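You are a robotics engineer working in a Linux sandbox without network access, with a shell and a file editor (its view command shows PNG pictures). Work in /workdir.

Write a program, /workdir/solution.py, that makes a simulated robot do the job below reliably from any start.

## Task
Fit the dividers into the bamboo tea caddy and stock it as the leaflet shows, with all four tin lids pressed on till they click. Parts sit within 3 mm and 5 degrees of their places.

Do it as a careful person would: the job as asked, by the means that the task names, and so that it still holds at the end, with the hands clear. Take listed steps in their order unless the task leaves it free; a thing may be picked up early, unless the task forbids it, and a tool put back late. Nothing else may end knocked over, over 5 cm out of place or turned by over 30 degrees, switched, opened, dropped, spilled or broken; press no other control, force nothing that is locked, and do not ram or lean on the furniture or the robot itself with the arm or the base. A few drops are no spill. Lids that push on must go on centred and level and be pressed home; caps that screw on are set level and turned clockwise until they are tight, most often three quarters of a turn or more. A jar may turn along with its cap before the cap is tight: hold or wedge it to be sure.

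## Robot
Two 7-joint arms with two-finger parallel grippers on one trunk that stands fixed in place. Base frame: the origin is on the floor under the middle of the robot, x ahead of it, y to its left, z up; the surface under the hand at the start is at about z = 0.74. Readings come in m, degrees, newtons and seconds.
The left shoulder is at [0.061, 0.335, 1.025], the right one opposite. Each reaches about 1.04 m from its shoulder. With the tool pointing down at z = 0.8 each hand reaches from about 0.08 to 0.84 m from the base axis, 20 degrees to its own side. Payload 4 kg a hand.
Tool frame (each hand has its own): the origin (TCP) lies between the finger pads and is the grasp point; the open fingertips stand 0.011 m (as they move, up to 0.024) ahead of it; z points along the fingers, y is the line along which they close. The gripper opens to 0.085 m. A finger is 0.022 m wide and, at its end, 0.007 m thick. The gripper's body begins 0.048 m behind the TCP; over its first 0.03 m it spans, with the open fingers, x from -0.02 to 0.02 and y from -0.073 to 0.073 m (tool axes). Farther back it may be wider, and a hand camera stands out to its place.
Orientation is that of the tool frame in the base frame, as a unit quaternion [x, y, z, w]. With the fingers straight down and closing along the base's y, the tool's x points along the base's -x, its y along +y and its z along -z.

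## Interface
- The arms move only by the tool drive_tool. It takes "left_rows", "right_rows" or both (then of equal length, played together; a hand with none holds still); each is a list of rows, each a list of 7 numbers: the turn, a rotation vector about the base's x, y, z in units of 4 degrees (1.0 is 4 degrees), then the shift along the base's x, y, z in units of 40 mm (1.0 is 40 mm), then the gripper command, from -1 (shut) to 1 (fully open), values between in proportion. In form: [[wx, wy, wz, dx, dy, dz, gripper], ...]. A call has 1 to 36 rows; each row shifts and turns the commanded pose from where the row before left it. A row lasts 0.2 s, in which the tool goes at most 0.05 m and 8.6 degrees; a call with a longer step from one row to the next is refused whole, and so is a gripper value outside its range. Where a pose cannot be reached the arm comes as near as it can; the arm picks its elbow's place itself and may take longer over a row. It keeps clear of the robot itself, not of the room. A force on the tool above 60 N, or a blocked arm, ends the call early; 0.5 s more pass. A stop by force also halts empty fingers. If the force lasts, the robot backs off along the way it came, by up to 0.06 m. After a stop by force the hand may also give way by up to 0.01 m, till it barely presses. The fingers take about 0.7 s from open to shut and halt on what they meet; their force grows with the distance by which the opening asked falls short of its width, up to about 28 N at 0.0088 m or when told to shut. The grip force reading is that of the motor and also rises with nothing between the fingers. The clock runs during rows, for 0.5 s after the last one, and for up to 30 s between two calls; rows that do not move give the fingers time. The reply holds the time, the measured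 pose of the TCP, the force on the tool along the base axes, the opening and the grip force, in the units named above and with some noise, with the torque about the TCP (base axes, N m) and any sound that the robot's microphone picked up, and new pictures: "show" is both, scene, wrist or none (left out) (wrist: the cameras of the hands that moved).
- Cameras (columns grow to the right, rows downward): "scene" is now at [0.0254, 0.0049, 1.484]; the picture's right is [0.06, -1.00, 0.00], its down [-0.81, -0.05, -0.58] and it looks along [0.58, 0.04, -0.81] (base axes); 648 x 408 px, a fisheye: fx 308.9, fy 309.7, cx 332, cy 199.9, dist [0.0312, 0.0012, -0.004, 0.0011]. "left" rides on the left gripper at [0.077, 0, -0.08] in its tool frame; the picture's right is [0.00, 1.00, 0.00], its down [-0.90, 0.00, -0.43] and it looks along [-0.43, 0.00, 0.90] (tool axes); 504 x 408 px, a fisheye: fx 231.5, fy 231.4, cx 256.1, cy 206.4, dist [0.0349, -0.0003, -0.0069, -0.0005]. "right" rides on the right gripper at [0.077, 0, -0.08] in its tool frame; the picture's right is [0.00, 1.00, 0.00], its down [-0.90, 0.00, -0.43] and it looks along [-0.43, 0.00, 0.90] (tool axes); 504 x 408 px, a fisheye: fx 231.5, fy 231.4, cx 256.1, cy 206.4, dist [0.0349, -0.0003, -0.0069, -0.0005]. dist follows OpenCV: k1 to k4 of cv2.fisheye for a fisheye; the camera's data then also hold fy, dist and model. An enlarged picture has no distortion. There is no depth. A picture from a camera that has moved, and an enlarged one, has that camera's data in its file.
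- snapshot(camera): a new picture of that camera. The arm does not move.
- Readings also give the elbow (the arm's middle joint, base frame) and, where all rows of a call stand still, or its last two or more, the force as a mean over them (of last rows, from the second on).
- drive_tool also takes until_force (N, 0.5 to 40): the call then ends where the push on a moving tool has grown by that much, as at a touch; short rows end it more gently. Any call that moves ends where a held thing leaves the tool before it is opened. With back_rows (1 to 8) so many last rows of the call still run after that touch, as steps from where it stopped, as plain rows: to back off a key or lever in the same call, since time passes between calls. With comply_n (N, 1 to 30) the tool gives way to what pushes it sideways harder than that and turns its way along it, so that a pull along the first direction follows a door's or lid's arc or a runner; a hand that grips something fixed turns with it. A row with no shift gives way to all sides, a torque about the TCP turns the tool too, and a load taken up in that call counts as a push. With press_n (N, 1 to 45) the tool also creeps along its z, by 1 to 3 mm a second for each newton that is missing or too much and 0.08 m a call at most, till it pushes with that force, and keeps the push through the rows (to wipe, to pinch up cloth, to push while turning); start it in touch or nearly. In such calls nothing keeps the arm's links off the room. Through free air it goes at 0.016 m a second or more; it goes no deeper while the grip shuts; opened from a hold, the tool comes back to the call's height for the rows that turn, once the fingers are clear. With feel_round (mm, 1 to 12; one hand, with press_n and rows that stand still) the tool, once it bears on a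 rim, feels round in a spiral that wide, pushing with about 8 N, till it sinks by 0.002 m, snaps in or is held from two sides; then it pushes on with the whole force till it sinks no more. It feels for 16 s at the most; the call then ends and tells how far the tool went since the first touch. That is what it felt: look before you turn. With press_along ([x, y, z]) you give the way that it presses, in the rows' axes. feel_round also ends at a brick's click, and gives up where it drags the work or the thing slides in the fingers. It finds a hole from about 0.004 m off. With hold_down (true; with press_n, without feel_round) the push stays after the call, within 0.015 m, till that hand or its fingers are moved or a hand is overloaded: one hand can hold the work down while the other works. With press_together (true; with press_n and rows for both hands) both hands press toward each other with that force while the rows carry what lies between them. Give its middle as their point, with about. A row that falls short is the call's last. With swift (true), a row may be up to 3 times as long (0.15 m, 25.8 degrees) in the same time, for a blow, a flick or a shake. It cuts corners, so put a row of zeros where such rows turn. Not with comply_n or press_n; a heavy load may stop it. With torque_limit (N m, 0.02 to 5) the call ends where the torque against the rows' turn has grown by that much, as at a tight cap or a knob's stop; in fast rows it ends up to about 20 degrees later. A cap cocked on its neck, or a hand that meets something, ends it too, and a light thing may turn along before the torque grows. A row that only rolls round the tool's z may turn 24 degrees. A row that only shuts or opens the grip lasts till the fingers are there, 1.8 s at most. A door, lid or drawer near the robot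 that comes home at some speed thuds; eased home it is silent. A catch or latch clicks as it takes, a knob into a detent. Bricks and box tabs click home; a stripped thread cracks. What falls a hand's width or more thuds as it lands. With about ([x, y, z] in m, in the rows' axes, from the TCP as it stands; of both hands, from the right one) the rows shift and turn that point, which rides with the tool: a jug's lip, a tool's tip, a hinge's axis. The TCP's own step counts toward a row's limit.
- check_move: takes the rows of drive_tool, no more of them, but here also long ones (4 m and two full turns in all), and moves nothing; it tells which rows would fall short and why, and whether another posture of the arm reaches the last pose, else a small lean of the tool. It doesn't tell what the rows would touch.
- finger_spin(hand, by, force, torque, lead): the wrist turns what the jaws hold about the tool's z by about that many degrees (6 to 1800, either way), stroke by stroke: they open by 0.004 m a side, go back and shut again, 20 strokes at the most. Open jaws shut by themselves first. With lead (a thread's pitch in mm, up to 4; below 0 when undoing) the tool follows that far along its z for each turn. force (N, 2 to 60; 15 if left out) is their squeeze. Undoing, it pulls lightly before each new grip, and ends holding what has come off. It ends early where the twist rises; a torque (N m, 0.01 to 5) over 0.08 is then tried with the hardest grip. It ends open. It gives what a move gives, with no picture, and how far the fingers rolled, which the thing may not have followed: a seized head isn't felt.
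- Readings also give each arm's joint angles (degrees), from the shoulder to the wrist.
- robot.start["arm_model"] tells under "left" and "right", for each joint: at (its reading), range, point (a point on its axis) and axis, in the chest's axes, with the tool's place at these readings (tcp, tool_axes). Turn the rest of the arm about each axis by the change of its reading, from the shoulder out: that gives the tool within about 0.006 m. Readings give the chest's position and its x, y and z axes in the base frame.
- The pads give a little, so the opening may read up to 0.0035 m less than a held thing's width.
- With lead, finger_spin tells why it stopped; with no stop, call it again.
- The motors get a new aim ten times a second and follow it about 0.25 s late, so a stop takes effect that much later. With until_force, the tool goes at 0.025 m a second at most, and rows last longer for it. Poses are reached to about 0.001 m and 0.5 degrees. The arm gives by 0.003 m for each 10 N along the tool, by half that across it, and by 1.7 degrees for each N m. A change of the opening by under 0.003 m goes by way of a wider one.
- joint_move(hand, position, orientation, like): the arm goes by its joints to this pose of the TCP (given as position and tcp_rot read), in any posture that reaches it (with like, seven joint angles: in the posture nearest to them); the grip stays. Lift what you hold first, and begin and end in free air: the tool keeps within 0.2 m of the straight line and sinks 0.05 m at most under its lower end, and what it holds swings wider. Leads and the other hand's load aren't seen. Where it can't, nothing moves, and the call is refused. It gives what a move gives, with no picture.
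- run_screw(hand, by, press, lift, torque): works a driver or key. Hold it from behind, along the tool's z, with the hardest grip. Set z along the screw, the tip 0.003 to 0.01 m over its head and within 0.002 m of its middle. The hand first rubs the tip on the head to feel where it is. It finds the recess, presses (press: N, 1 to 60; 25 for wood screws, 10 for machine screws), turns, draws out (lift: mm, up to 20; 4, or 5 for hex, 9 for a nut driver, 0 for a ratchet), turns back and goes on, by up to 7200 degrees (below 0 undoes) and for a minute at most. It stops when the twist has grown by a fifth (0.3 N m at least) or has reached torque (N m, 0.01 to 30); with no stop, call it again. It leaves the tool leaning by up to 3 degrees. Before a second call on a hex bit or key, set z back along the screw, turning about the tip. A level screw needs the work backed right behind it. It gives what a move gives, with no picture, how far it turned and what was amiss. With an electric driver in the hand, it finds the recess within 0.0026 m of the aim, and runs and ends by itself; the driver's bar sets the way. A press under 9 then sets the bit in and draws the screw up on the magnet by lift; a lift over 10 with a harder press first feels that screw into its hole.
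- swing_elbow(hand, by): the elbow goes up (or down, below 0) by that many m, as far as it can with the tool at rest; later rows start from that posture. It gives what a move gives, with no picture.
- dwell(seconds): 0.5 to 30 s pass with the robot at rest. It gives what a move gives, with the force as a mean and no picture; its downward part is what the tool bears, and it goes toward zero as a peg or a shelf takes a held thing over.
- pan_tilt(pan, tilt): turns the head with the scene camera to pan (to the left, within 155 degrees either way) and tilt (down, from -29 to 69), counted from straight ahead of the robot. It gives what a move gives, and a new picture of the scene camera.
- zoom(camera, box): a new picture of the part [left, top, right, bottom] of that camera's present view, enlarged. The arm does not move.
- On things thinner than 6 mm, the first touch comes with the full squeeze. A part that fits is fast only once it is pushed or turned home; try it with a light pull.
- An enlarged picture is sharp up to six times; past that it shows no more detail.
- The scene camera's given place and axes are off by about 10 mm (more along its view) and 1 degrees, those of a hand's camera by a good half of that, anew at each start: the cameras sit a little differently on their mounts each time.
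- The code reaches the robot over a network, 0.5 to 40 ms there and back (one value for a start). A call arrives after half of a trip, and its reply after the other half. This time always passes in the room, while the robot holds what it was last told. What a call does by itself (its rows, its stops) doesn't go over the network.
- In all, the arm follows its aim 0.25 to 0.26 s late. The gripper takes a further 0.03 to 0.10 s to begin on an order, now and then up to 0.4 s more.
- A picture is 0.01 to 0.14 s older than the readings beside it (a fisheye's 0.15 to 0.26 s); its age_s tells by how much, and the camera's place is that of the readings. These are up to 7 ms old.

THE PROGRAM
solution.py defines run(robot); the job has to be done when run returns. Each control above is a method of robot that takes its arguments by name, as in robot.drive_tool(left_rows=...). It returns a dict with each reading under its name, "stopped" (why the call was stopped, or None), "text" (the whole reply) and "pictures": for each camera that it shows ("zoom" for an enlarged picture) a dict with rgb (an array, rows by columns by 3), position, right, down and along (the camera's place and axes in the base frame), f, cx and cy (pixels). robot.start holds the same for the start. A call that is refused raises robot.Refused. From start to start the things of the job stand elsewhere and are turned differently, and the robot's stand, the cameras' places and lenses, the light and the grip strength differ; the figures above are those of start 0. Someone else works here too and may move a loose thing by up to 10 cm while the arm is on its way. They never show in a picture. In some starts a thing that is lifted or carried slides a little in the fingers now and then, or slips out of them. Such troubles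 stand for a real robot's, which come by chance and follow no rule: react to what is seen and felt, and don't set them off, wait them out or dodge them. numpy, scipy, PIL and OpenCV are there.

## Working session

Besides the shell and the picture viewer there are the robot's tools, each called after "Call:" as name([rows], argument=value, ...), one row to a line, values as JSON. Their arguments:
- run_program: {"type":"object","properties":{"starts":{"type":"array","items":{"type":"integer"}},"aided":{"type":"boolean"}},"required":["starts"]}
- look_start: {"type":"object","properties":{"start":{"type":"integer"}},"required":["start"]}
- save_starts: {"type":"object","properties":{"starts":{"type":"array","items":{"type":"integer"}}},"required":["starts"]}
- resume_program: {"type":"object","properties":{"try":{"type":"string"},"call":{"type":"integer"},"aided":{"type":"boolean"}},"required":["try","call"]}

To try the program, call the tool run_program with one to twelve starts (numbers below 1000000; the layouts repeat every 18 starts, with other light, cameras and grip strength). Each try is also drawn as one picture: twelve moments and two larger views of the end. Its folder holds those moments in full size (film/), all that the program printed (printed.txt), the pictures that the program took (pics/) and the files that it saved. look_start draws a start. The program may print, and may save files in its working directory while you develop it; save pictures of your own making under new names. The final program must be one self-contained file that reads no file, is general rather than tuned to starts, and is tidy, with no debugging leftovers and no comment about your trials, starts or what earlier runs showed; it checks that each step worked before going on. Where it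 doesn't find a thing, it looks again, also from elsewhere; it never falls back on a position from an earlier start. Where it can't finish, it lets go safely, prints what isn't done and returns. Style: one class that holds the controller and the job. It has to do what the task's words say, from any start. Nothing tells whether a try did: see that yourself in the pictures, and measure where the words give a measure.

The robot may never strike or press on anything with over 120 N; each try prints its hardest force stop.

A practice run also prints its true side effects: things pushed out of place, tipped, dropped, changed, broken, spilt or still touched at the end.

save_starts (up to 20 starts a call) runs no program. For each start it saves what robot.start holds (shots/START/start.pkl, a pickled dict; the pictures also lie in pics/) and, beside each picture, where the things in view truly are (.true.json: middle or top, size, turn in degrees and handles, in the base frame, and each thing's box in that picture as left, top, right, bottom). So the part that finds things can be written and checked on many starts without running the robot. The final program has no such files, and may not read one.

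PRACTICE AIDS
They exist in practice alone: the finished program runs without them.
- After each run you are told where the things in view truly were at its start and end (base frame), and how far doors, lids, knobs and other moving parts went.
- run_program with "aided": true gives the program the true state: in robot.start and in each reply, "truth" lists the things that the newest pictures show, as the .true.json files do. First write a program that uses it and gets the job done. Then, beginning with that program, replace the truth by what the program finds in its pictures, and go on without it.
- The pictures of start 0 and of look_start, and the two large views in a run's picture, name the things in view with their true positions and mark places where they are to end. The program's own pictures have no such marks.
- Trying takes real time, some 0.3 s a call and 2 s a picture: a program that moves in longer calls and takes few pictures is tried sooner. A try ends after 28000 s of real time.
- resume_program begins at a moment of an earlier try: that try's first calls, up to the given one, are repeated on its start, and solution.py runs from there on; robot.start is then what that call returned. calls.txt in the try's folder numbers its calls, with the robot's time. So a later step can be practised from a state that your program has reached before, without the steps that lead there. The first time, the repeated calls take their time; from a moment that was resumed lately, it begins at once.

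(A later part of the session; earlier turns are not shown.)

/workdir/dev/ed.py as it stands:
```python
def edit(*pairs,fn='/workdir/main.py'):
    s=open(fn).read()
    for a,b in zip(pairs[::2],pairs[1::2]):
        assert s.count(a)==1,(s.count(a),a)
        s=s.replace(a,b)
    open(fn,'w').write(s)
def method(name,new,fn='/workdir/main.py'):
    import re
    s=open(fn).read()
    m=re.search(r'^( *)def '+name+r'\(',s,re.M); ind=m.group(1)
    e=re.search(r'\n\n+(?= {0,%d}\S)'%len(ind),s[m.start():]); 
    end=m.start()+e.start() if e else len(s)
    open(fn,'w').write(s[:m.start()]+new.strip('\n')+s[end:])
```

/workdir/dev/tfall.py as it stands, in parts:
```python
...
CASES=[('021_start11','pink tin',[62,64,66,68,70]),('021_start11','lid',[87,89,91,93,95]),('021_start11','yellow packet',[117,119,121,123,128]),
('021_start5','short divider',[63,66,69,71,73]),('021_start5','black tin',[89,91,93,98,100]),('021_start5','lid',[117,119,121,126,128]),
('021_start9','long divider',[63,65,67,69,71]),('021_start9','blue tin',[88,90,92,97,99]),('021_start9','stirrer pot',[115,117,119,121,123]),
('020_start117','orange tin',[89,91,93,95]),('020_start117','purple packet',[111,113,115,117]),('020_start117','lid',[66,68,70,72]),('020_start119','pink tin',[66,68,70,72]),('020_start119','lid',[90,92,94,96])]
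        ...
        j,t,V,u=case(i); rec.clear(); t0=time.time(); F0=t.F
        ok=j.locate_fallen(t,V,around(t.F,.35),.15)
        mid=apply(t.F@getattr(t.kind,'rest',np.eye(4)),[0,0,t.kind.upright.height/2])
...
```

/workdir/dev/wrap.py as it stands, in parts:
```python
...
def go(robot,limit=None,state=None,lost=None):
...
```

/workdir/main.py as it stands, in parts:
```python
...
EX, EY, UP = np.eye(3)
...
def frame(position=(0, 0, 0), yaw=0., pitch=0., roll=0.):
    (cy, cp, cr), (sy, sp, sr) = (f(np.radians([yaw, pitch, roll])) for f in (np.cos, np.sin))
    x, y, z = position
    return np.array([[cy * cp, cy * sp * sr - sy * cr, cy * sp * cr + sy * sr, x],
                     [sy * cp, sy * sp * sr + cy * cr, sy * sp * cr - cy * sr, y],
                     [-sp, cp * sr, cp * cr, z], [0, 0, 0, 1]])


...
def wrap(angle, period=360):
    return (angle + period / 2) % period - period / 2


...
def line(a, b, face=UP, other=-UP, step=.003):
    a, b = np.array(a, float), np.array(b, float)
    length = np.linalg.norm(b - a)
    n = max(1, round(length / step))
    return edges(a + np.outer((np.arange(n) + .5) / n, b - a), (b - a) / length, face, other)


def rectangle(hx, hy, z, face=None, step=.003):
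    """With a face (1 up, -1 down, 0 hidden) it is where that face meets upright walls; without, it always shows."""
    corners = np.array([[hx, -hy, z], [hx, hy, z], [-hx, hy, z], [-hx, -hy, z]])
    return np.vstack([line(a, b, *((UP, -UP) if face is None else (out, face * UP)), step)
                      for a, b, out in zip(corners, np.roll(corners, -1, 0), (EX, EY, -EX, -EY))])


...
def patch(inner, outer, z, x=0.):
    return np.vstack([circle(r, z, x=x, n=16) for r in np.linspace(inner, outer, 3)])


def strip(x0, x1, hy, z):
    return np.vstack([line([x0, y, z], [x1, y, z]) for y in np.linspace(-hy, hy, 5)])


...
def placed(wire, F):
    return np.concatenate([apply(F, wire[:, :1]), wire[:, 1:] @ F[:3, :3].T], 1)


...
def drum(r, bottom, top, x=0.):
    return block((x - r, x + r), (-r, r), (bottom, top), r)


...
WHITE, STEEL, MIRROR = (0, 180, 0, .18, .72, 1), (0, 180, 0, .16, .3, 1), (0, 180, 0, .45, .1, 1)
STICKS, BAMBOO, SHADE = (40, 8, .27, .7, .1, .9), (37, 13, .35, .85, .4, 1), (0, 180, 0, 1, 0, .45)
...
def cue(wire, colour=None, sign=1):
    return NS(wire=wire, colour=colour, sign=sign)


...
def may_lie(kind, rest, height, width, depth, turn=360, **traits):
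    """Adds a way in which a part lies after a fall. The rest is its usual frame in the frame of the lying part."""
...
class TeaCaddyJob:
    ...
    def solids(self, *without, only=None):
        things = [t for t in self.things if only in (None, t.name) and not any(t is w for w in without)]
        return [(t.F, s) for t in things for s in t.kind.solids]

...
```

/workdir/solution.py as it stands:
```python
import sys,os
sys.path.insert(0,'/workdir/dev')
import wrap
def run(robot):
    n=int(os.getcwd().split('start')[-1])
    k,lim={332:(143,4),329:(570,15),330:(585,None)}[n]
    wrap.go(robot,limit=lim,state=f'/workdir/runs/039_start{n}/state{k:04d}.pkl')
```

View /workdir/tmp/a.png

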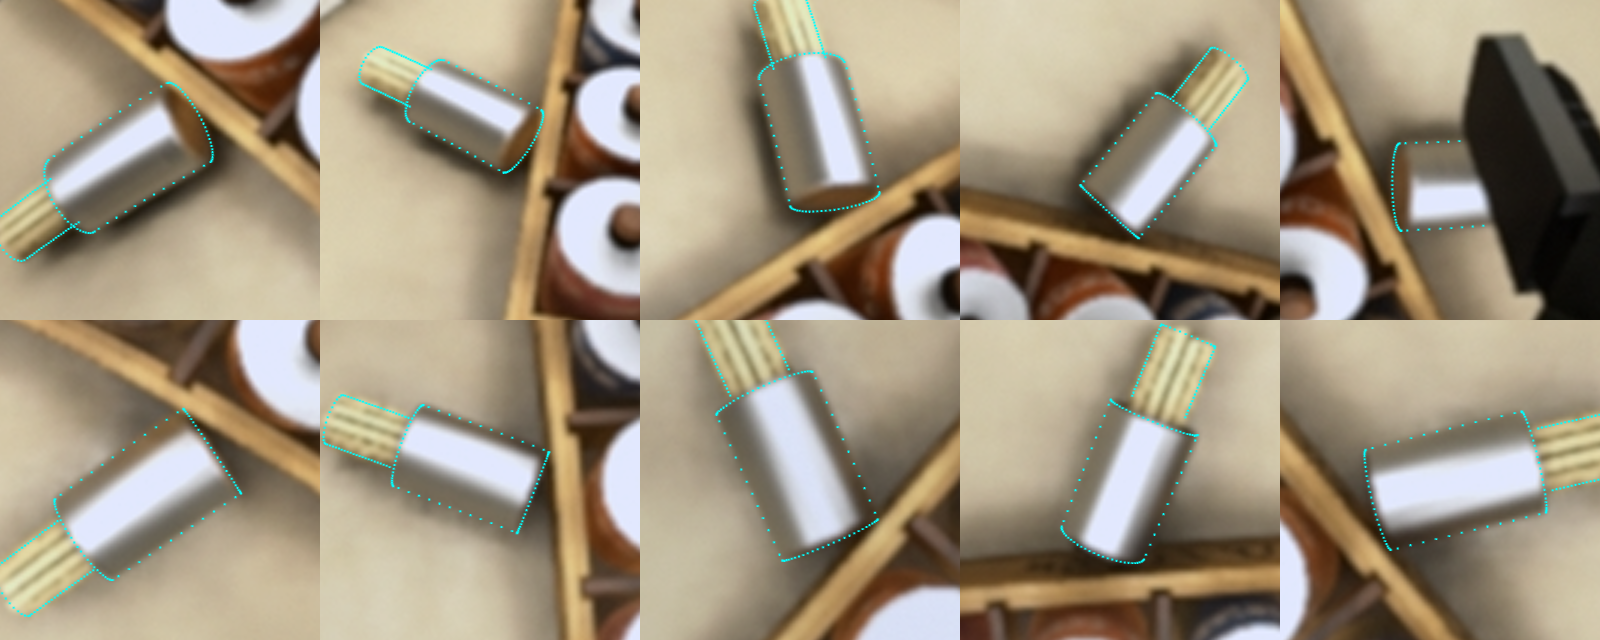

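```bash
cd /workdir/dev && python - <<'E'
from ed import edit, method
edit("rest = frame([-.024, 0, .02], pitch=90)","rest = frame([-.03, 0, .02], pitch=90)",
"""    return may_lie(kind, rest, .04, .04, .031, cants=CANTS[:3], wire=placed(wire, rest),
                   cues=[cue(placed(rectangle(.03, .0197, .02), frame([.006, 0, 0]))),
                         cue(strip(-.018, .03, .006, .038), STEEL), cue(strip(.042, .068, .007, .029), STICKS),
                         cue(placed(rectangle(.0185, .012, .024), frame([.0545, 0, 0])))])
""","""    sides = np.vstack([line([-.024, y, .029], [.024, y, .029]) for y in (-.017, .017)])
    return may_lie(kind, rest, .04, .04, .031, offsets=(-.006,), cants=CANTS[:3], wire=placed(wire, rest),
                   cues=[cue(rectangle(.03, .0197, .02)), cue(strip(-.024, .024, .006, .038), STEEL),
                         cue(sides, WHITE, -1), cue(strip(.036, .062, .007, .029), STRAW),
                         cue(placed(rectangle(.0185, .012, .024), frame([.0485, 0, 0])))])
""",
"""CANTS = 0, 15, -15, 30, -30
SUGAR, CREAM = (0, 180, 0, .2, .65, 1), (45, 40, 0, .33, .65, 1)
""","""SUGAR, CREAM, STRAW = (0, 180, 0, .2, .65, 1), (45, 40, 0, .33, .65, 1), (45, 11, .25, .7, .3, 1)
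CANTS = 0, 15, -15, 30, -30
""")
E
cat >> cases.py <<'E'
CASES+=[('042_start330','stirrer pot',n) for n in ([3,8,10,12,14],[17,19,21,23,25],[31,34,36,38,43,46,48,50],[55,57,59,63,68,70,72,76])]
E
sed -i 's/ok=j.locate_fallen(t,V,around(t.F,.35),.15)/ok=j.locate_fallen(t,V,around(t.F,.35) if len(V)<8 else j.TABLE_AREA,.12)/' tfall.py
(python tfall.py 8,15,16,32,33,40 > ../tmp/f1.txt 2>&1 &) ; python tfall.py 38,39,41 > ../tmp/f2.txt 2>&1; sleep 60; cat ../tmp/f1.txt ../tmp/f2.txt | sed "s/array(//; s/np.float64//g; s/_start/_/; s/\]), /] /" | cut -c1-150
```

```text
38 ('042_330', 'stirrer pot') True stirrer pot/0 [595 164 746 | 5 10 -1] err ([-7., 11.,  2.] -83.0, 90) 33s 23
      0.28 q0.43 a0.80 n3.5 stirrer pot/0 [595 164 746 | 5 10 -1]
      0.10 q0.56 a0.99 n0.5 stirrer pot [726 35 787 | 0 -5 1]
39 ('042_330', 'stirrer pot') True stirrer pot/0 [607 153 736 | 7 -3 -0] err ([ 1., -0., -3.] -83.0, 90) 31s 17
      0.47 q0.50 a0.97 n4.5 stirrer pot/0 [607 153 736 | 7 -3 -0]
      0.05 q0.14 a1.00 n1.1 stirrer pot [369 253 807 | 0 -1 5]
41 ('042_330', 'stirrer pot') True stirrer pot/0 [607 153 738 | 8 -4 -0] err ([ 1.,  1., -1.] -83.0, 90) 55s 19
      0.49 q0.54 a0.95 n5.3 stirrer pot/0 [607 153 738 | 8 -4 -0]
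      0.09 q0.29 a1.00 n0.9 stirrer pot [235 -447 781 | -0 -10 1]
```

```bash
sleep 30; cd /workdir/dev; cat ../tmp/f1.txt | sed "s/array(//; s/np.float64//g; s/_start/_/; s/\]), /] /" | cut -c1-150
```

```text
8 ('021_9', 'stirrer pot') True stirrer pot/0 [720 272 738 | 144 -3 0] err ([-1., -0., -1.] 54.0, 90) 32s 21
      0.49 q0.49 a1.00 n5.0 stirrer pot/0 [720 272 738 | 144 -3 0]
      0.19 q0.25 a0.94 n2.6 stirrer pot [656 118 744 | -1 5 -8]
15 ('025_217', 'stirrer pot') True stirrer pot/0 [858 309 739 | -9 0 -0] err ([ 1., -0., -1.] -99.0, 90) 30s 13
      0.55 q0.55 a1.00 n5.0 stirrer pot/0 [858 309 739 | -9 0 -0]
      0.13 q0.24 a1.00 n1.6 stirrer pot/0 [1083 191 782 | 91 -3 -0]
16 ('025_217', 'stirrer pot') True stirrer pot/0 [858 309 738 | -9 1 0] err ([ 1., -1., -2.] -99.0, 90) 30s 14
      0.51 q0.51 a1.00 n5.0 stirrer pot/0 [858 309 738 | -9 1 0]
      0.08 q0.48 a0.50 n2.0 stirrer pot [753 620 744 | -1 -0 -32]
32 ('039_330', 'stirrer pot') True stirrer pot/0 [594 164 747 | 5 11 -1] err ([-7., 11.,  3.] -83.0, 90) 30s 23
      0.27 q0.42 a0.80 n3.5 stirrer pot/0 [594 164 747 | 5 11 -1]
      0.15 q0.28 a0.74 n3.1 stirrer pot/0 [580 161 748 | 21 2 1]
33 ('039_330', 'stirrer pot') True stirrer pot/0 [606 153 737 | 7 -3 0] err ([ 0., -0., -2.] -83.0, 90) 25s 17
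      0.48 q0.52 a0.96 n4.4 stirrer pot/0 [606 153 737 | 7 -3 0]
      0.09 q0.15 a0.96 n1.9 stirrer pot/0 [338 197 771 | 100 25 0]
40 ('042_330', 'stirrer pot') True stirrer pot/0 [599 153 738 | 7 17 0] err ([-1.,  1., -8.] -83.0, 90) 45s 17
      0.35 q0.40 a0.94 n3.3 stirrer pot/0 [599 153 738 | 7 17 0]
      0.11 q0.46 a0.74 n1.3 stirrer pot [416 216 792 | -0 -1 1]
```

Call:
resume_program(try="039_start330", call=585, aided=true)

```text
start 330: the program ran to its end; ended at 1661 s after 126 calls; force stops 0; side effects: none; picture: runs/043_start330/film.png
truly, at the start (base frame, m): bamboo tea caddy middle [0.501, 0.108, 0.762], turned 123.0 degrees; long divider middle [0.525, 0.538, 0.766], turned 0.0 degrees; short divider middle [0.525, 0.5, 0.766], turned -90.0 degrees; short divider middle [0.525, 0.462, 0.766], turned -90.0 degrees; short divider middle [0.525, 0.424, 0.766], turned -90.0 degrees; black coffee tin middle [0.572, -0.416, 0.771], turned -101.0 degrees; blue sugar tin middle [0.536, -0.176, 0.775], turned -82.0 degrees; orange cocoa tin middle [0.506, -0.285, 0.775], turned 164.0 degrees; pink whitener tin middle [0.408, -0.303, 0.775], turned -90.0 degrees; red tea packet middle [0.637, -0.177, 0.801], turned -107.0 degrees; green tea packet middle [0.719, -0.426, 0.797], turned -89.0 degrees; yellow tea packet middle [0.641, 0.435, 0.801], turned -180.0 degrees; purple tea packet middle [0.804, -0.321, 0.797], turned 149.0 degrees; stirrer pot middle [0.507, 0.35, 0.793], turned -124.0 degrees; tin lid middle [0.408, -0.22, 0.755], turned -90.0 degrees; tin lid middle [0.408, -0.137, 0.755], turned -90.0 degrees
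truly, at the end (base frame, m): bamboo tea caddy middle [0.502, 0.108, 0.762], turned 123.0 degrees; long divider middle [0.518, 0.084, 0.77], turned -57.0 degrees; short divider middle [0.555, 0.026, 0.77], turned -57.0 degrees; short divider middle [0.481, 0.143, 0.77], turned 123.0 degrees; short divider middle [0.518, 0.084, 0.77], turned -57.0 degrees; black coffee tin middle [0.602, 0.016, 0.779], turned -53.0 degrees; blue sugar tin middle [0.566, 0.073, 0.779], turned 10.0 degrees; orange cocoa tin middle [0.528, 0.131, 0.779], turned 154.0 degrees; pink whitener tin middle [0.491, 0.19, 0.779], turned 17.0 degrees; red tea packet middle [0.544, -0.022, 0.805], turned 122.0 degrees; green tea packet middle [0.507, 0.037, 0.805], turned 32.0 degrees; yellow tea packet middle [0.47, 0.094, 0.805], turned 122.0 degrees; purple tea packet middle [0.433, 0.153, 0.805], turned -58.0 degrees; stirrer pot middle [0.423, 0.23, 0.797], turned -82.0 degrees; tin lid middle [0.602, 0.016, 0.816], turned -58.0 degrees; tin lid middle [0.491, 0.19, 0.816], turned 140.0 degrees
Trying again: the stirrer pot could not be gripped.
```

```bash
cd /workdir && cp main.py tmp/main_043.py; grep "FOUND\|pick \|closed\|!!\|FINAL" runs/043_start330/dev.txt | cut -c1-190; echo; sed -n '/== dropped black/,/== blue/p' runs/039_start329/dev.txt | grep "LOST t\|FOUND\|pick \|closed\|!!\|held\|touch\|misfit" | cut -c1-200 | head -30
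```

```text
  FOUND False stirrer pot [482.6 315.0 884.4 | -18.7 -0.0 3.3] TRUE-err [-142.4  157.4  173.4] yaw 0.0 tilt 90 [3, 8, 10, 12, 14] cpu 23
  FOUND True stirrer pot/0 [607.2 153.6 738.3 | 7.2 -3.8 0.0] TRUE-err [ 0.7  0.8 -0.5] yaw 0.2 tilt 90 [20, 23, 25, 27, 32, 35, 37, 39] cpu 41
  FOUND True stirrer pot/0 [606.9 152.8 736.4 | 7.2 -2.8 -0.2] TRUE-err [ 0.7  0.1 -2.7] yaw 0.2 tilt 90 [44, 46, 48, 50, 52] cpu 25
  !! Trying again: the stirrer pot could not be gripped.
  FOUND True stirrer pot/0 [620.8 161.8 735.3 | 6.6 -3.1 -0.1] TRUE-err [ 0.6  0.9 -3.7] yaw -0.4 tilt 90 [66, 68, 71, 73, 75] cpu 25
  pick stirrer pot left cost 2.1 room 0.02 from [ 0.613  0.161  0.767  6.649  3.099 -0.117] (2.0) to [  0.426   0.229   0.814 107.571  10.      0.   ] (0.0) 
    closed {'left': ([0.7, -0.1, 0.5], 0.0393, [9, 53, -16, 80, 19, 46, -38])}
    closed {'left': ([1.0, 0.4, -0.9], 0.0388, [-26, 77, -84, 84, 20, 55, 75]), 'right': ([-0.7, -0.5, 0.1], 0.0391, [2, 18, -34, 112, 0, 20, -53])}
  FINAL bla[0.4 0.7] blu[-1.2 -0.1] ora[-0.9  0.2] pin[-0.2 -0.9] red[0.1 1.1] gre[ 0.7 -0. ] yel[-0.3 -0. ] pur[ 0.3 -1.1] sti[-0.2 -0.2]

  !! Trying again: DEV drop of black tin.
  LOST truth [('black coffee tin', [0.394, -0.167, 0.776], -15.0, 13)]
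  FOUND True black tin [393.6 -163.2 740.3 | -0.0 1.3 -2.2] TRUE-err [ 0.3  5.  -4.7] yaw 0.0 tilt 13 [200, 202, 204, 209, 211] cpu 14
  pick black tin right cost 1.7 room 0.02 from [ 0.395 -0.161  0.807 44.983 -2.463 -0.635] (0.0) to [ 0.399 -0.036  0.814 73.278  0.     0.   ] (1.7) 
    closed {'right': ([0.3, 0.2, 1.1], 0.0583, [0, 38, -39, 116, 37, 42, -18])}
    held [-14.3 -0.2 -1.1 | -0.0 16.0 -0.2] TRUE-err [-4.7 -4.7 -4.3] yaw 0.0 tilt 11 caddy TRUE-err [ 1.5 -2.2  0.6] yaw -0.5 tilt 0 SLID
    held [-18.1 -0.8 2.4 | -0.0 22.7 -0.0] TRUE-err [-4.1 -4.2 -3.3] yaw 0.0 tilt 12 caddy TRUE-err [ 0.9 -2.3  0.4] yaw -0.5 tilt 0 SLID
     #229 t=533.2 drive_tool {'until_force': 5} ([0.3947, -0.0445, 0.8507], [-0.1, -0.5, -0.5], 0.0583) stopped in row 5 (right hand): touch 
    held [-17.5 -1.1 3.4 | -0.0 22.9 -0.0] TRUE-err [-4.  -3.9 -2.6] yaw 0.0 tilt 18 caddy TRUE-err [ 0.7 -2.3 -0. ] yaw -0.5 tilt 0 SLID
     #234 t=537.9 drive_tool {'until_force': 5} ([0.3949, -0.0445, 0.8509], [0.3, -0.8, 0.8], 0.0583) stopped in row 5 (right hand): touch 
    held [-17.8 -1.1 3.4 | -0.0 22.7 -0.1] TRUE-err [-3.2 -4.6 -3.4] yaw 0.0 tilt 18 caddy TRUE-err [ 0.5 -2.4 -0.2] yaw -0.5 tilt 0 SLID
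     #239 t=542.5 drive_tool {'until_force': 5} ([0.3952, -0.0438, 0.8511], [0.0, 0.3, -0.7], 0.0583) stopped in row 5 (right hand): touch 
    held [-17.9 -0.8 3.7 | -0.0 22.9 -0.1] TRUE-err [-2.8 -4.6 -3.2] yaw 0.0 tilt 18 caddy TRUE-err [ 0.8 -2.5 -0.1] yaw -0.5 tilt 0 SLID
     #244 t=547.1 drive_tool {'until_force': 5} ([0.3955, -0.0439, 0.8503], [-0.4, -0.6, -0.3], 0.0579) stopped in row 4 (right hand): touch 
  !! Trying again: the black tin does not go in.
    held [-18.0 -0.7 3.9 | -0.0 23.0 -0.1] TRUE-err [-2.8  4.3 -3.6] yaw 0.0 tilt 19 caddy TRUE-err [ 0.8 -2.5 -0.1] yaw -0.5 tilt 0 SLID
    held [-18.9 -0.5 2.5 | -0.0 22.9 -0.1] TRUE-err [-3.   4.6 -5.1] yaw 0.0 tilt 19 caddy TRUE-err [ 0.8 -2.5 -0.1] yaw -0.5 tilt 0 SLID
     #255 t=574.3 drive_tool {'until_force': 4} ([0.3869, -0.1571, 0.8081], [0.1, -0.4, 0.1], 0.0579) stopped in row 11 (right hand): touch 
  pick black tin right cost 1.7 room 0.02 from [ 0.391 -0.166  0.809 15.122  0.     0.   ] (0.0) to [ 0.398 -0.036  0.815 12.483  0.     0.   ] (1.7) 
    closed {'right': ([-0.3, 0.5, -0.3], 0.0599, [6, 34, -27, 118, 27, 34, -37])}
  !! Trying again: the fingers missed the black tin.
  pick black tin left cost 1.7 room 0.02 from [  0.396  -0.165   0.808 -59.878   0.      0.   ] (0.0) to [  0.398  -0.036   0.815 -77.517   0.      0.   ] (1.7) 
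    closed {'left': ([-0.1, 1.8, 0.7], 0.0577, [38, 59, -39, 68, 37, 65, -19])}
    held [3.8 -0.5 2.3 | 0.0 -2.6 -0.0] TRUE-err [ 1.9 -0.  -1.7] yaw 0.0 tilt 15 caddy TRUE-err [ 1.  -0.6 -1. ] yaw 0.2 tilt 0 SLID
    held [4.5 -1.2 2.9 | 0.0 -1.1 0.1] TRUE-err [ 1.7 -1.4 -0.9] yaw 0.0 tilt 13 caddy TRUE-err [ 0.7 -0.5 -1.1] yaw 0.3 tilt 0 SLID
     #288 t=644.5 drive_tool {'until_force': 4} ([0.3994, -0.0336, 0.8157], [0.2, 0.7, 1.0], 0.0577) stopped in row 6 (left hand): touch 
  misfit black tin 5.1 [-2.6 -4.3 0.0 | -75.0 0.0 0.0] TRUE-err [ 0.6 -1.2 -1.2] yaw 0.0 tilt 0
```

```bash
cd /workdir/dev && python - <<'E'
from ed import edit, method
edit("""                 pitches=(), rolls=(),         # how it may be propped up after a fall
""","""                 pitches=(), rolls=(),         # by how much it may be propped up after a fall, either way
""",
"""    kind.slants = [frame(roll=roll) for roll in (0, *kind.rolls)]
    kind.slants += [frame(solids[0].half[0] * abs(np.sin(np.radians(p))) * UP, pitch=p) for p in kind.pitches]
    return kind
""","""    kind.slants = [np.eye(4)]
    for tilt in [(pitch, 0) for pitch in kind.pitches] + [(0, roll) for roll in kind.rolls]:
        pivot, rise = .8 * height * UP, solids[0].half[:2] @ np.sin(np.radians(tilt)) * UP
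        kind.slants += [frame(pivot + rise, 0, *side * np.array(tilt)) @ frame(-pivot) for side in (1, -1)]
    return kind
""",
"pitches=(20, -20), rolls=(20, -20)","pitches=[20], rolls=[20]","pitches=(33, -33)","pitches=[33]","rolls=(25, -25, 50, -50)","rolls=[25, 50]",
"[drum(.0285, 0, .062)], play=True,\n","[drum(.0285, 0, .062)], play=True, pitches=[13], rolls=[13],\n",
"""                squeeze=.007, play=True, cues=[cue(top), cue(patch(.008, .024, height), colour)],
""","""                squeeze=.007, play=True, pitches=[10], rolls=[10],
                cues=[cue(top), cue(patch(.008, .024, height), colour)],
""")
E
cat >> cases.py <<'E'
CASES+=[('039_start329','black tin',[200,202,204,209,211])]
E
(python tfall.py 42,17,25,24,12,30,31,22,10 > ../tmp/f1.txt 2>&1 &) ; python tfall.py 34,36,37,21,26,6 > ../tmp/f2.txt 2>&1; sleep 20; cat ../tmp/f1.txt ../tmp/f2.txt | sed "s/array(//; s/np.float64//g; s/_start/_/; s/\]), /] /" | awk '/^[0-9]/{printf "\n%s", $0; k=0; next} {k++; if(k==1) printf " || %s %s %s", $1,$2,$3; else printf " | 2nd %s", $1}' | cut -c1-175
```

```text
42 ('039_329', 'black tin') True black tin [395 -173 742 | 0 -0 -12] err ([ 1.,  0., -3.] -15.0, 13) 32s 38 || 0.39 q0.42 a0.97 | 2nd 0.19
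17 ('025_231', 'black tin') True black tin [741 -357 741 | -0 -0 -1] err ([-0., -0., -3.] 34.0, 0) 29s 31 || 0.37 q0.38 a0.99 | 2nd 0.32
25 ('024_210', 'black tin') True black tin [546 -397 743 | 0 -1 -1] err ([ 2.,  1., -1.] -92.0, 0) 31s 34 || 0.40 q0.46 a0.94 | 2nd 0.19
24 ('025_226', 'pink tin') True pink tin [549 -394 739 | -0 2 -1] err ([ 0., -0., -1.] 65.0, 0) 24s 24 || 0.60 q0.67 a0.94 | 2nd 0.10
12 ('020_119', 'pink tin') True pink tin [359 -486 741 | -0 1 -0] err ([1., 2., 1.] -142.0, 0) 22s 24 || 0.48 q0.56 a0.99 | 2nd 0.12
30 ('039_329', 'yellow packet') True yellow packet/0 [585 372 752 | 93 0 19] err ([ 1., -0., -1.] -177.0, 90) 30s 21 || 0.81 q0.81 a1.00 | 2nd 0.54
31 ('039_329', 'yellow packet') True yellow packet/0 [588 345 752 | 93 0 17] err ([ 0., -0., -1.] -177.0, 90) 29s 23 || 0.78 q0.78 a1.00 | 2nd 0.30
22 ('025_231', 'yellow packet') True yellow packet/0 [770 273 749 | -43 7 6] err ([-0., -1.,  0.] -134.0, 95) 33s 25 || 0.74 q0.74 a1.00 | 2nd 0.29
10 ('020_117', 'purple packet') True purple packet/0 [503 -235 749 | 87 -4 0] err ([-1.,  1., -0.] -90.0, 86) 25s 23 || 0.74 q0.74 a1.00 | 2nd 0.04
34 ('039_332', 'short divider') True short divider [526 245 735 | 25 -4 2] err ([-92.,  38., -13.] -86.0, 0) 46s 27 || 0.23 q0.33 a0.90 | 2nd 0.19
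36 ('039_332', 'short divider') True short divider [545 223 783 | 9 -35 -2] err ([-90.,  86.,  31.] -86.0, 0) 44s 28 || 0.53 q0.56 a0.97 | 2nd 0.23
37 ('039_332', 'short divider') True short divider [542 222 780 | 7 -37 -1] err ([ 0.,  0., -0.] -84.0, 37) 45s 29 || 0.31 q0.66 a0.68 | 2nd 0.19
21 ('025_217', 'short divider') True short divider/0 [597 315 751 | -174 1 -25] err ([ 0., -2., -2.] 91.0, 108) 45s 30 || 0.66 q0.72 a0.95 | 2nd 0.23
26 ('031_300', 'long divider') True long divider/0 [589 493 744 | -178 0 -14] err ([ 0., -0., -2.] 3.0, 104) 77s 30 || 0.57 q0.65 a0.94 | 2nd 0.32
6 ('021_9', 'long divider') True long divider/0 [714 462 746 | 169 0 19] err ([ 0., -0., -1.] -11.0, 72) 58s 30 || 0.63 q0.79 a0.89 | 2nd 0.36
```

```bash
cd /workdir/dev && python - <<'E'
from ed import edit
edit("pivot, rise = .8 * height * UP,","pivot, rise = height / 2 * UP,")
E
(python tfall.py 42,30,31,17 > ../tmp/f1.txt 2>&1 &) ; python tfall.py 34,36,37 > ../tmp/f2.txt 2>&1; sleep 10; cat ../tmp/f1.txt ../tmp/f2.txt | sed "s/array(//; s/np.float64//g; s/_start/_/; s/\]), /] /" | awk '/^[0-9]/{printf "\n%s", $0; k=0; next} {k++; if(k==1) printf " || %s %s %s", $1,$2,$3; else printf " | 2nd %s", $1}' | cut -c1-175
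```

```text
42 ('039_329', 'black tin') True black tin [395 -173 742 | 0 -0 -12] err ([ 1.,  0., -4.] -15.0, 13) 31s 37 || 0.40 q0.42 a0.97 | 2nd 0.19
30 ('039_329', 'yellow packet') True yellow packet/0 [585 372 752 | 93 0 19] err ([ 1., -0., -1.] -177.0, 90) 31s 20 || 0.81 q0.81 a1.00 | 2nd 0.19
31 ('039_329', 'yellow packet') True yellow packet/0 [588 345 752 | 93 0 17] err ([ 0., -0., -1.] -177.0, 90) 31s 21 || 0.78 q0.78 a1.00 | 2nd 0.26
17 ('025_231', 'black tin') True black tin [741 -357 741 | -0 -0 -1] err ([-0., -0., -3.] 34.0, 0) 28s 31 || 0.37 q0.38 a0.99 | 2nd 0.32
34 ('039_332', 'short divider') True short divider [599 215 792 | 172 -27 5] err ([-8., 10., 41.] -86.0, 0) 47s 27 || 0.19 q0.32 a0.77 | 2nd 0.17
36 ('039_332', 'short divider') True short divider [542 223 780 | 6 -38 -1] err ([-93.,  86.,  28.] -86.0, 0) 44s 25 || 0.68 q0.72 a0.97 | 2nd 0.19
37 ('039_332', 'short divider') True short divider [542 222 780 | 7 -37 -1] err ([ 0.,  0., -0.] -84.0, 37) 37s 29 || 0.31 q0.66 a0.68 | 2nd 0.21
```

```bash
cd /workdir/dev && python - <<'E'
from ed import edit
edit("""    kind.slants = [np.eye(4)]
    for tilt in [(pitch, 0) for pitch in kind.pitches] + [(0, roll) for roll in kind.rolls]:
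        pivot, rise = height / 2 * UP, solids[0].half[:2] @ np.sin(np.radians(tilt)) * UP
""","""    kind.slants, half = [np.eye(4)], solids[0].half[:2]
    for tilt in [(pitch, 0) for pitch in kind.pitches] + [(0, roll) for roll in kind.rolls]:
        pivot, rise = max(height - half[0], 0) * UP, half @ np.sin(np.radians(tilt)) * UP
""")
E
(python tfall.py 42,30,31 > ../tmp/f1.txt 2>&1 &) ; python tfall.py 34,37 > ../tmp/f2.txt 2>&1; sleep 10; cat ../tmp/f1.txt ../tmp/f2.txt | sed "s/array(//; s/np.float64//g; s/_start/_/; s/\]), /] /" | awk '/^[0-9]/{printf "\n%s", $0; k=0; next} {k++; if(k==1) printf " || %s %s %s", $1,$2,$3; else printf " | 2nd %s", $1}' | cut -c1-175
echo; cd /workdir; awk 'length>120{print FILENAME": "FNR}' main.py; python -m pyflakes main.py 2>&1 | head; python - <<'E'
import ast,re
s=open('/workdir/main.py').read(); t=ast.parse(s)
names=set()
for n in ast.walk(t):
    if isinstance(n,ast.FunctionDef): names.add(n.name)
for n in t.body+[c for c in t.body if isinstance(c,ast.ClassDef)][0].body:
    if isinstance(n,ast.Assign):
        for x in ast.walk(n.targets[0]):
            if isinstance(x,ast.Name): names.add(x.id)
print('used once:',[n for n in names if len(re.findall(r'\b'+n+r'\b',s))<2])
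print(re.findall(r'.*(?:open\(|pickle|truth|trial|start \d|TODO|debug).*',s))
E
cp main.py solution.py; cp main.py tmp/main_044.py
```

```text
42 ('039_329', 'black tin') True black tin [395 -173 742 | 0 -0 -12] err ([ 1.,  0., -4.] -15.0, 13) 27s 37 || 0.40 q0.42 a0.97 | 2nd 0.19
30 ('039_329', 'yellow packet') True yellow packet/0 [585 372 752 | 93 0 19] err ([ 1., -0., -1.] -177.0, 90) 32s 21 || 0.81 q0.81 a1.00 | 2nd 0.16
31 ('039_329', 'yellow packet') True yellow packet/0 [588 345 752 | 93 0 17] err ([ 0., -0., -1.] -177.0, 90) 32s 22 || 0.78 q0.78 a1.00 | 2nd 0.25
34 ('039_332', 'short divider') True short divider [541 222 780 | -173 37 1] err ([-89.,  16.,  27.] -86.0, 0) 46s 27 || 0.32 q0.69 a0.67 | 2nd 0.23
37 ('039_332', 'short divider') True short divider [542 222 780 | 7 -37 -1] err ([ 0.,  0., -0.] -84.0, 37) 43s 29 || 0.31 q0.66 a0.68 | 2nd 0.22

python3.13: No module named pyflakes
used once: ['__init__']
[]
```

Call:
run_program(starts=[400,401,402,403,404,405], aided=false)

```text
start 400: the program ran to its end; ended at 709 s after 195 calls; force stops 0; side effects: none; picture: runs/044_start400/film.png
truly, at the start (base frame, m): bamboo tea caddy middle [0.647, 0.073, 0.762], turned -92.0 degrees; long divider middle [0.601, 0.518, 0.766], turned 7.0 degrees; short divider middle [0.606, 0.48, 0.766], turned -83.0 degrees; short divider middle [0.611, 0.442, 0.766], turned -83.0 degrees; short divider middle [0.615, 0.404, 0.766], turned -83.0 degrees; black coffee tin middle [0.577, -0.349, 0.775], turned -91.0 degrees; blue sugar tin middle [0.579, -0.183, 0.775], turned -91.0 degrees; orange cocoa tin middle [0.631, -0.274, 0.775], turned -79.0 degrees; pink whitener tin middle [0.499, -0.07, 0.771], turned 2.0 degrees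; red tea packet middle [0.939, -0.294, 0.797], turned 70.0 degrees; green tea packet middle [0.603, -0.445, 0.797], turned 2.0 degrees; yellow tea packet middle [0.666, 0.36, 0.801], turned -159.0 degrees; purple tea packet middle [0.788, -0.491, 0.797], turned -123.0 degrees; stirrer pot middle [0.776, 0.155, 0.789], turned -125.0 degrees; tin lid middle [0.501, -0.464, 0.752], turned -82.0 degrees; tin lid middle [0.485, -0.218, 0.755], turned 25.0 degrees
truly, at the end (base frame, m): bamboo tea caddy middle [0.647, 0.073, 0.762], turned -92.0 degrees; long divider middle [0.601, 0.518, 0.766], turned 7.0 degrees; short divider middle [0.606, 0.48, 0.766], turned -83.0 degrees; short divider middle [0.611, 0.442, 0.766], turned -83.0 degrees; short divider middle [0.615, 0.404, 0.766], turned -83.0 degrees; black coffee tin middle [0.577, -0.349, 0.775], turned -91.0 degrees; blue sugar tin middle [0.579, -0.183, 0.775], turned -91.0 degrees; orange cocoa tin middle [0.631, -0.274, 0.775], turned -79.0 degrees; pink whitener tin middle [0.499, -0.07, 0.771], turned 2.0 degrees; red tea packet middle [0.939, -0.294, 0.797], turned 70.0 degrees; green tea packet middle [0.603, -0.445, 0.797], turned 2.0 degrees; yellow tea packet middle [0.666, 0.36, 0.801], turned -159.0 degrees; purple tea packet middle [0.788, -0.491, 0.797], turned -123.0 degrees; stirrer pot middle [0.776, 0.155, 0.789], turned -125.0 degrees; tin lid middle [0.501, -0.464, 0.752], turned -82.0 degrees; tin lid middle [0.485, -0.218, 0.755], turned 25.0 degrees
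Stopped: the short divider is nowhere to be seen. Not done: long divider, short divider, short divider, short divider, black tin, blue tin, orange tin, pink tin, lid, lid, lid, lid, red packet, green packet, yellow packet, purple packet, stirrer pot, the last check

start 401: the program ran to its end; ended at 1288 s after 583 calls; force stops 0; side effects: none; picture: runs/044_start401/film.png
truly, at the start (base frame, m): bamboo tea caddy middle [0.531, -0.005, 0.762], turned -2.0 degrees; long divider middle [0.518, 0.451, 0.766], turned 1.0 degrees; short divider middle [0.519, 0.413, 0.766], turned -89.0 degrees; short divider middle [0.52, 0.375, 0.766], turned -89.0 degrees; short divider middle [0.521, 0.337, 0.766], turned -89.0 degrees; black coffee tin middle [0.385, -0.137, 0.771], turned -16.0 degrees; blue sugar tin middle [0.676, -0.148, 0.771], turned -6.0 degrees; orange cocoa tin middle [0.573, -0.139, 0.771], turned 76.0 degrees; pink whitener tin middle [0.409, -0.388, 0.775], turned 40.0 degrees; red tea packet middle [0.509, -0.354, 0.801], turned -9.0 degrees; green tea packet middle [0.749, -0.306, 0.797], turned -139.0 degrees; yellow tea packet middle [0.599, 0.269, 0.801], turned -160.0 degrees; purple tea packet middle [0.621, -0.266, 0.801], turned 85.0 degrees; stirrer pot middle [0.797, 0.312, 0.789], turned -165.0 degrees; tin lid middle [0.604, -0.489, 0.752], turned 72.0 degrees; tin lid middle [0.408, -0.237, 0.755], turned -90.0 degrees
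truly, at the end (base frame, m): bamboo tea caddy middle [0.532, -0.006, 0.762], turned -2.0 degrees; long divider middle [0.503, -0.005, 0.77], turned -2.0 degrees; short divider middle [0.434, -0.004, 0.77], turned 178.0 degrees; short divider middle [0.504, -0.006, 0.77], turned 178.0 degrees; short divider middle [0.572, -0.008, 0.77], turned 178.0 degrees; black coffee tin middle [0.399, -0.037, 0.779], turned -34.0 degrees; blue sugar tin middle [0.468, -0.038, 0.779], turned 38.0 degrees; orange cocoa tin middle [0.536, -0.04, 0.779], turned 43.0 degrees; pink whitener tin middle [0.607, -0.043, 0.779], turned 86.0 degrees; red tea packet middle [0.402, 0.033, 0.805], turned 89.0 degrees; green tea packet middle [0.47, 0.031, 0.805], turned 179.0 degrees; yellow tea packet middle [0.539, 0.028, 0.805], turned 178.0 degrees; purple tea packet middle [0.608, 0.027, 0.805], turned 89.0 degrees; stirrer pot middle [0.677, -0.009, 0.797], turned -166.0 degrees; tin lid middle [0.536, -0.04, 0.816], turned 116.0 degrees; tin lid middle [0.607, -0.043, 0.816], turned -76.0 degrees
Trying again: the short divider slipped out of the fingers.
Trying again: the blue tin is no longer under the hand.
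Trying again: something has been moved.
Trying again: the pink tin slipped out of the fingers.
Trying again: the pink tin slipped out of the fingers.

start 402: the program ran to its end; ended at 769 s after 330 calls; force stops 0; side effects: tea whitener on the floor; picture: runs/044_start402/film.png
truly, at the start (base frame, m): bamboo tea caddy middle [0.501, 0.108, 0.762], turned 123.0 degrees; long divider middle [0.525, 0.538, 0.766], turned 0.0 degrees; short divider middle [0.525, 0.5, 0.766], turned -90.0 degrees; short divider middle [0.525, 0.462, 0.766], turned -90.0 degrees; short divider middle [0.525, 0.424, 0.766], turned -90.0 degrees; black coffee tin middle [0.572, -0.416, 0.771], turned -101.0 degrees; blue sugar tin middle [0.536, -0.176, 0.775], turned -82.0 degrees; orange cocoa tin middle [0.506, -0.285, 0.775], turned 164.0 degrees; pink whitener tin middle [0.408, -0.303, 0.775], turned -90.0 degrees; red tea packet middle [0.637, -0.177, 0.801], turned -107.0 degrees; green tea packet middle [0.719, -0.426, 0.797], turned -89.0 degrees; yellow tea packet middle [0.641, 0.435, 0.801], turned -180.0 degrees; purple tea packet middle [0.804, -0.321, 0.797], turned 149.0 degrees; stirrer pot middle [0.507, 0.35, 0.793], turned -124.0 degrees; tin lid middle [0.408, -0.22, 0.755], turned -90.0 degrees; tin lid middle [0.408, -0.137, 0.755], turned -90.0 degrees
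truly, at the end (base frame, m): bamboo tea caddy middle [0.5, 0.105, 0.762], turned 122.0 degrees; long divider middle [0.515, 0.081, 0.77], turned -57.0 degrees; short divider middle [0.552, 0.023, 0.77], turned -57.0 degrees; short divider middle [0.515, 0.081, 0.77], turned -58.0 degrees; short divider middle [0.478, 0.139, 0.77], turned -58.0 degrees; black coffee tin middle [0.599, 0.012, 0.779], turned -53.0 degrees; blue sugar tin middle [0.563, 0.071, 0.779], turned 10.0 degrees; orange cocoa tin middle [0.526, 0.13, 0.779], turned -88.0 degrees; pink whitener tin middle [0.153, -1.168, 0.029], turned 80.0 degrees; red tea packet middle [0.637, -0.177, 0.801], turned -107.0 degrees; green tea packet middle [0.719, -0.426, 0.797], turned -89.0 degrees; yellow tea packet middle [0.641, 0.434, 0.801], turned -180.0 degrees; purple tea packet middle [0.804, -0.321, 0.797], turned 149.0 degrees; stirrer pot middle [0.507, 0.348, 0.793], turned -124.0 degrees; tin lid middle [0.408, -0.22, 0.755], turned -90.0 degrees; tin lid middle [0.408, -0.137, 0.755], turned -90.0 degrees
Trying again: the pink tin slipped out of the fingers.
Stopped: the pink tin is nowhere to be seen. Not done: pink tin, lid, lid, lid, lid, red packet, green packet, yellow packet, purple packet, stirrer pot, the last check

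start 403: the program ran to its end; ended at 1215 s after 577 calls; force stops 0; side effects: none; picture: runs/044_start403/film.png
truly, at the start (base frame, m): bamboo tea caddy middle [0.593, 0.052, 0.762], turned -91.0 degrees; long divider middle [0.575, 0.488, 0.766], turned 0.0 degrees; short divider middle [0.575, 0.45, 0.766], turned -90.0 degrees; short divider middle [0.575, 0.412, 0.766], turned -90.0 degrees; short divider middle [0.575, 0.374, 0.766], turned -90.0 degrees; black coffee tin middle [0.461, -0.216, 0.775], turned -94.0 degrees; blue sugar tin middle [0.695, -0.178, 0.775], turned 86.0 degrees; orange cocoa tin middle [0.564, -0.23, 0.775], turned -23.0 degrees; pink whitener tin middle [0.682, -0.46, 0.771], turned -1.0 degrees; red tea packet middle [0.635, -0.333, 0.801], turned -4.0 degrees; green tea packet middle [0.842, -0.332, 0.797], turned 19.0 degrees; yellow tea packet middle [0.522, 0.603, 0.797], turned -157.0 degrees; purple tea packet middle [0.838, -0.215, 0.797], turned -110.0 degrees; stirrer pot middle [0.43, 0.188, 0.789], turned -174.0 degrees; tin lid middle [0.56, -0.446, 0.752], turned 17.0 degrees; tin lid middle [0.414, -0.092, 0.752], turned 97.0 degrees
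truly, at the end (base frame, m): bamboo tea caddy middle [0.597, 0.05, 0.762], turned -91.0 degrees; long divider middle [0.598, 0.079, 0.77], turned -91.0 degrees; short divider middle [0.597, 0.01, 0.77], turned -91.0 degrees; short divider middle [0.599, 0.079, 0.77], turned -91.0 degrees; short divider middle [0.599, 0.148, 0.77], turned -90.0 degrees; black coffee tin middle [0.564, 0.183, 0.779], turned -81.0 degrees; blue sugar tin middle [0.563, 0.115, 0.779], turned 145.0 degrees; orange cocoa tin middle [0.563, 0.045, 0.779], turned 51.0 degrees; pink whitener tin middle [0.562, -0.023, 0.779], turned 159.0 degrees; red tea packet middle [0.634, 0.183, 0.805], turned -1.0 degrees; green tea packet middle [0.633, 0.112, 0.805], turned 89.0 degrees; yellow tea packet middle [0.632, 0.045, 0.805], turned 90.0 degrees; purple tea packet middle [0.632, -0.025, 0.805], turned -1.0 degrees; stirrer pot middle [0.596, -0.094, 0.797], turned -161.0 degrees; tin lid middle [0.562, -0.023, 0.816], turned 63.0 degrees; tin lid middle [0.563, 0.115, 0.816], turned 126.0 degrees
Trying again: the pink tin slipped out of the fingers.
Trying again: something has been moved.

start 404: the program ran to its end; ended at 1063 s after 511 calls; force stops 0; side effects: none; picture: runs/044_start404/film.png
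truly, at the start (base frame, m): bamboo tea caddy middle [0.622, 0.108, 0.762], turned -86.0 degrees; long divider middle [0.571, 0.55, 0.766], turned -1.0 degrees; short divider middle [0.57, 0.512, 0.766], turned -91.0 degrees; short divider middle [0.569, 0.474, 0.766], turned -91.0 degrees; short divider middle [0.568, 0.436, 0.766], turned -91.0 degrees; black coffee tin middle [0.579, -0.164, 0.775], turned -122.0 degrees; blue sugar tin middle [0.54, -0.409, 0.771], turned -55.0 degrees; orange cocoa tin middle [0.463, -0.13, 0.775], turned 0.0 degrees; pink whitener tin middle [0.538, -0.311, 0.775], turned -3.0 degrees; red tea packet middle [0.422, -0.027, 0.797], turned 171.0 degrees; green tea packet middle [0.627, -0.291, 0.801], turned 35.0 degrees; yellow tea packet middle [0.685, 0.367, 0.801], turned -91.0 degrees; purple tea packet middle [0.676, -0.16, 0.801], turned -145.0 degrees; stirrer pot middle [0.53, 0.357, 0.793], turned -37.0 degrees; tin lid middle [0.458, -0.22, 0.755], turned -90.0 degrees; tin lid middle [0.454, 0.072, 0.752], turned -75.0 degrees
truly, at the end (base frame, m): bamboo tea caddy middle [0.624, 0.108, 0.762], turned -86.0 degrees; long divider middle [0.622, 0.137, 0.77], turned -86.0 degrees; short divider middle [0.617, 0.206, 0.77], turned -86.0 degrees; short divider middle [0.627, 0.068, 0.77], turned -86.0 degrees; short divider middle [0.622, 0.137, 0.77], turned -86.0 degrees; black coffee tin middle [0.578, 0.238, 0.779], turned -118.0 degrees; blue sugar tin middle [0.583, 0.169, 0.779], turned 39.0 degrees; orange cocoa tin middle [0.59, 0.099, 0.779], turned -25.0 degrees; pink whitener tin middle [0.596, 0.032, 0.779], turned 76.0 degrees; red tea packet middle [0.648, 0.242, 0.805], turned -175.0 degrees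; green tea packet middle [0.654, 0.174, 0.805], turned 4.0 degrees; yellow tea packet middle [0.659, 0.105, 0.805], turned -176.0 degrees; purple tea packet middle [0.664, 0.037, 0.805], turned -85.0 degrees; stirrer pot middle [0.634, -0.037, 0.797], turned -124.0 degrees; tin lid middle [0.596, 0.032, 0.816], turned -70.0 degrees; tin lid middle [0.583, 0.169, 0.816], turned -25.0 degrees

start 405: the program ran to its end; ended at 1085 s after 515 calls; force stops 0; side effects: none; picture: runs/044_start405/film.png
truly, at the start (base frame, m): bamboo tea caddy middle [0.47, 0.049, 0.762], turned 167.0 degrees; long divider middle [0.475, 0.438, 0.766], turned 0.0 degrees; short divider middle [0.475, 0.4, 0.766], turned -90.0 degrees; short divider middle [0.475, 0.362, 0.766], turned -90.0 degrees; short divider middle [0.475, 0.324, 0.766], turned -90.0 degrees; black coffee tin middle [0.4, -0.529, 0.771], turned 40.0 degrees; blue sugar tin middle [0.487, -0.126, 0.771], turned -17.0 degrees; orange cocoa tin middle [0.447, -0.279, 0.775], turned -86.0 degrees; pink whitener tin middle [0.311, -0.152, 0.771], turned -53.0 degrees; red tea packet middle [0.423, -0.392, 0.801], turned 92.0 degrees; green tea packet middle [0.76, -0.349, 0.797], turned -62.0 degrees; yellow tea packet middle [0.593, 0.257, 0.801], turned -90.0 degrees; purple tea packet middle [0.591, -0.526, 0.797], turned 179.0 degrees; stirrer pot middle [0.793, 0.359, 0.789], turned -85.0 degrees; tin lid middle [0.346, -0.318, 0.756], turned -177.0 degrees; tin lid middle [0.358, -0.237, 0.755], turned -90.0 degrees
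truly, at the end (base frame, m): bamboo tea caddy middle [0.471, 0.047, 0.762], turned 166.0 degrees; long divider middle [0.498, 0.04, 0.77], turned -14.0 degrees; short divider middle [0.565, 0.024, 0.77], turned 167.0 degrees; short divider middle [0.431, 0.056, 0.77], turned 166.0 degrees; short divider middle [0.498, 0.04, 0.77], turned 167.0 degrees; black coffee tin middle [0.606, 0.05, 0.779], turned 131.0 degrees; blue sugar tin middle [0.539, 0.066, 0.779], turned 14.0 degrees; orange cocoa tin middle [0.473, 0.082, 0.779], turned -115.0 degrees; pink whitener tin middle [0.406, 0.098, 0.779], turned -20.0 degrees; red tea packet middle [0.591, -0.017, 0.805], turned 76.0 degrees; green tea packet middle [0.523, -0.001, 0.805], turned -104.0 degrees; yellow tea packet middle [0.457, 0.015, 0.805], turned -104.0 degrees; purple tea packet middle [0.39, 0.032, 0.805], turned 166.0 degrees; stirrer pot middle [0.33, 0.082, 0.797], turned -86.0 degrees; tin lid middle [0.406, 0.098, 0.816], turned -130.0 degrees; tin lid middle [0.606, 0.05, 0.816], turned -60.0 degrees
```

```bash
cd /workdir && cat > solution.py <<'E'
import sys
sys.path.insert(0,'/workdir/dev')
import wrap
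def run(robot):
    wrap.go(robot,limit=0)
E
ls runs/044_start400/pics | head -30 | tr '\n' ' '; echo; ls runs/044_start402/pics | tail -42 | tr '\n' ' '
```

```text
000_left.json 000_left.png 000_right.json 000_right.png 000_scene.json 000_scene.png 007_scene.json 007_scene.png 009_scene.json 009_scene.png 010_scene.json 010_scene.png 012_scene.json 012_scene.png 014_left.json 014_left.png 017_left.json 017_left.png 019_left.json 019_left.png 022_left.json 022_left.png 025_left.json 025_left.png 027_left.json 027_left.png 030_left.json 030_left.png 032_left.json 032_left.png 
307_right.json 307_right.png 309_right.json 309_right.png 311_right.json 311_right.png 313_right.json 313_right.png 315_right.json 315_right.png 321_left.json 321_left.png 324_left.json 324_left.png 326_left.json 326_left.png 328_left.json 328_left.png 334_right.json 334_right.png 337_right.json 337_right.png 339_right.json 339_right.png 341_right.json 341_right.png 347_left.json 347_left.png 349_left.json 349_left.png 351_left.json 351_left.png 357_left.json 357_left.png 361_right.json 361_right.png 363_right.json 363_right.png 365_right.json 365_right.png 369_right.json 369_right.png 
```

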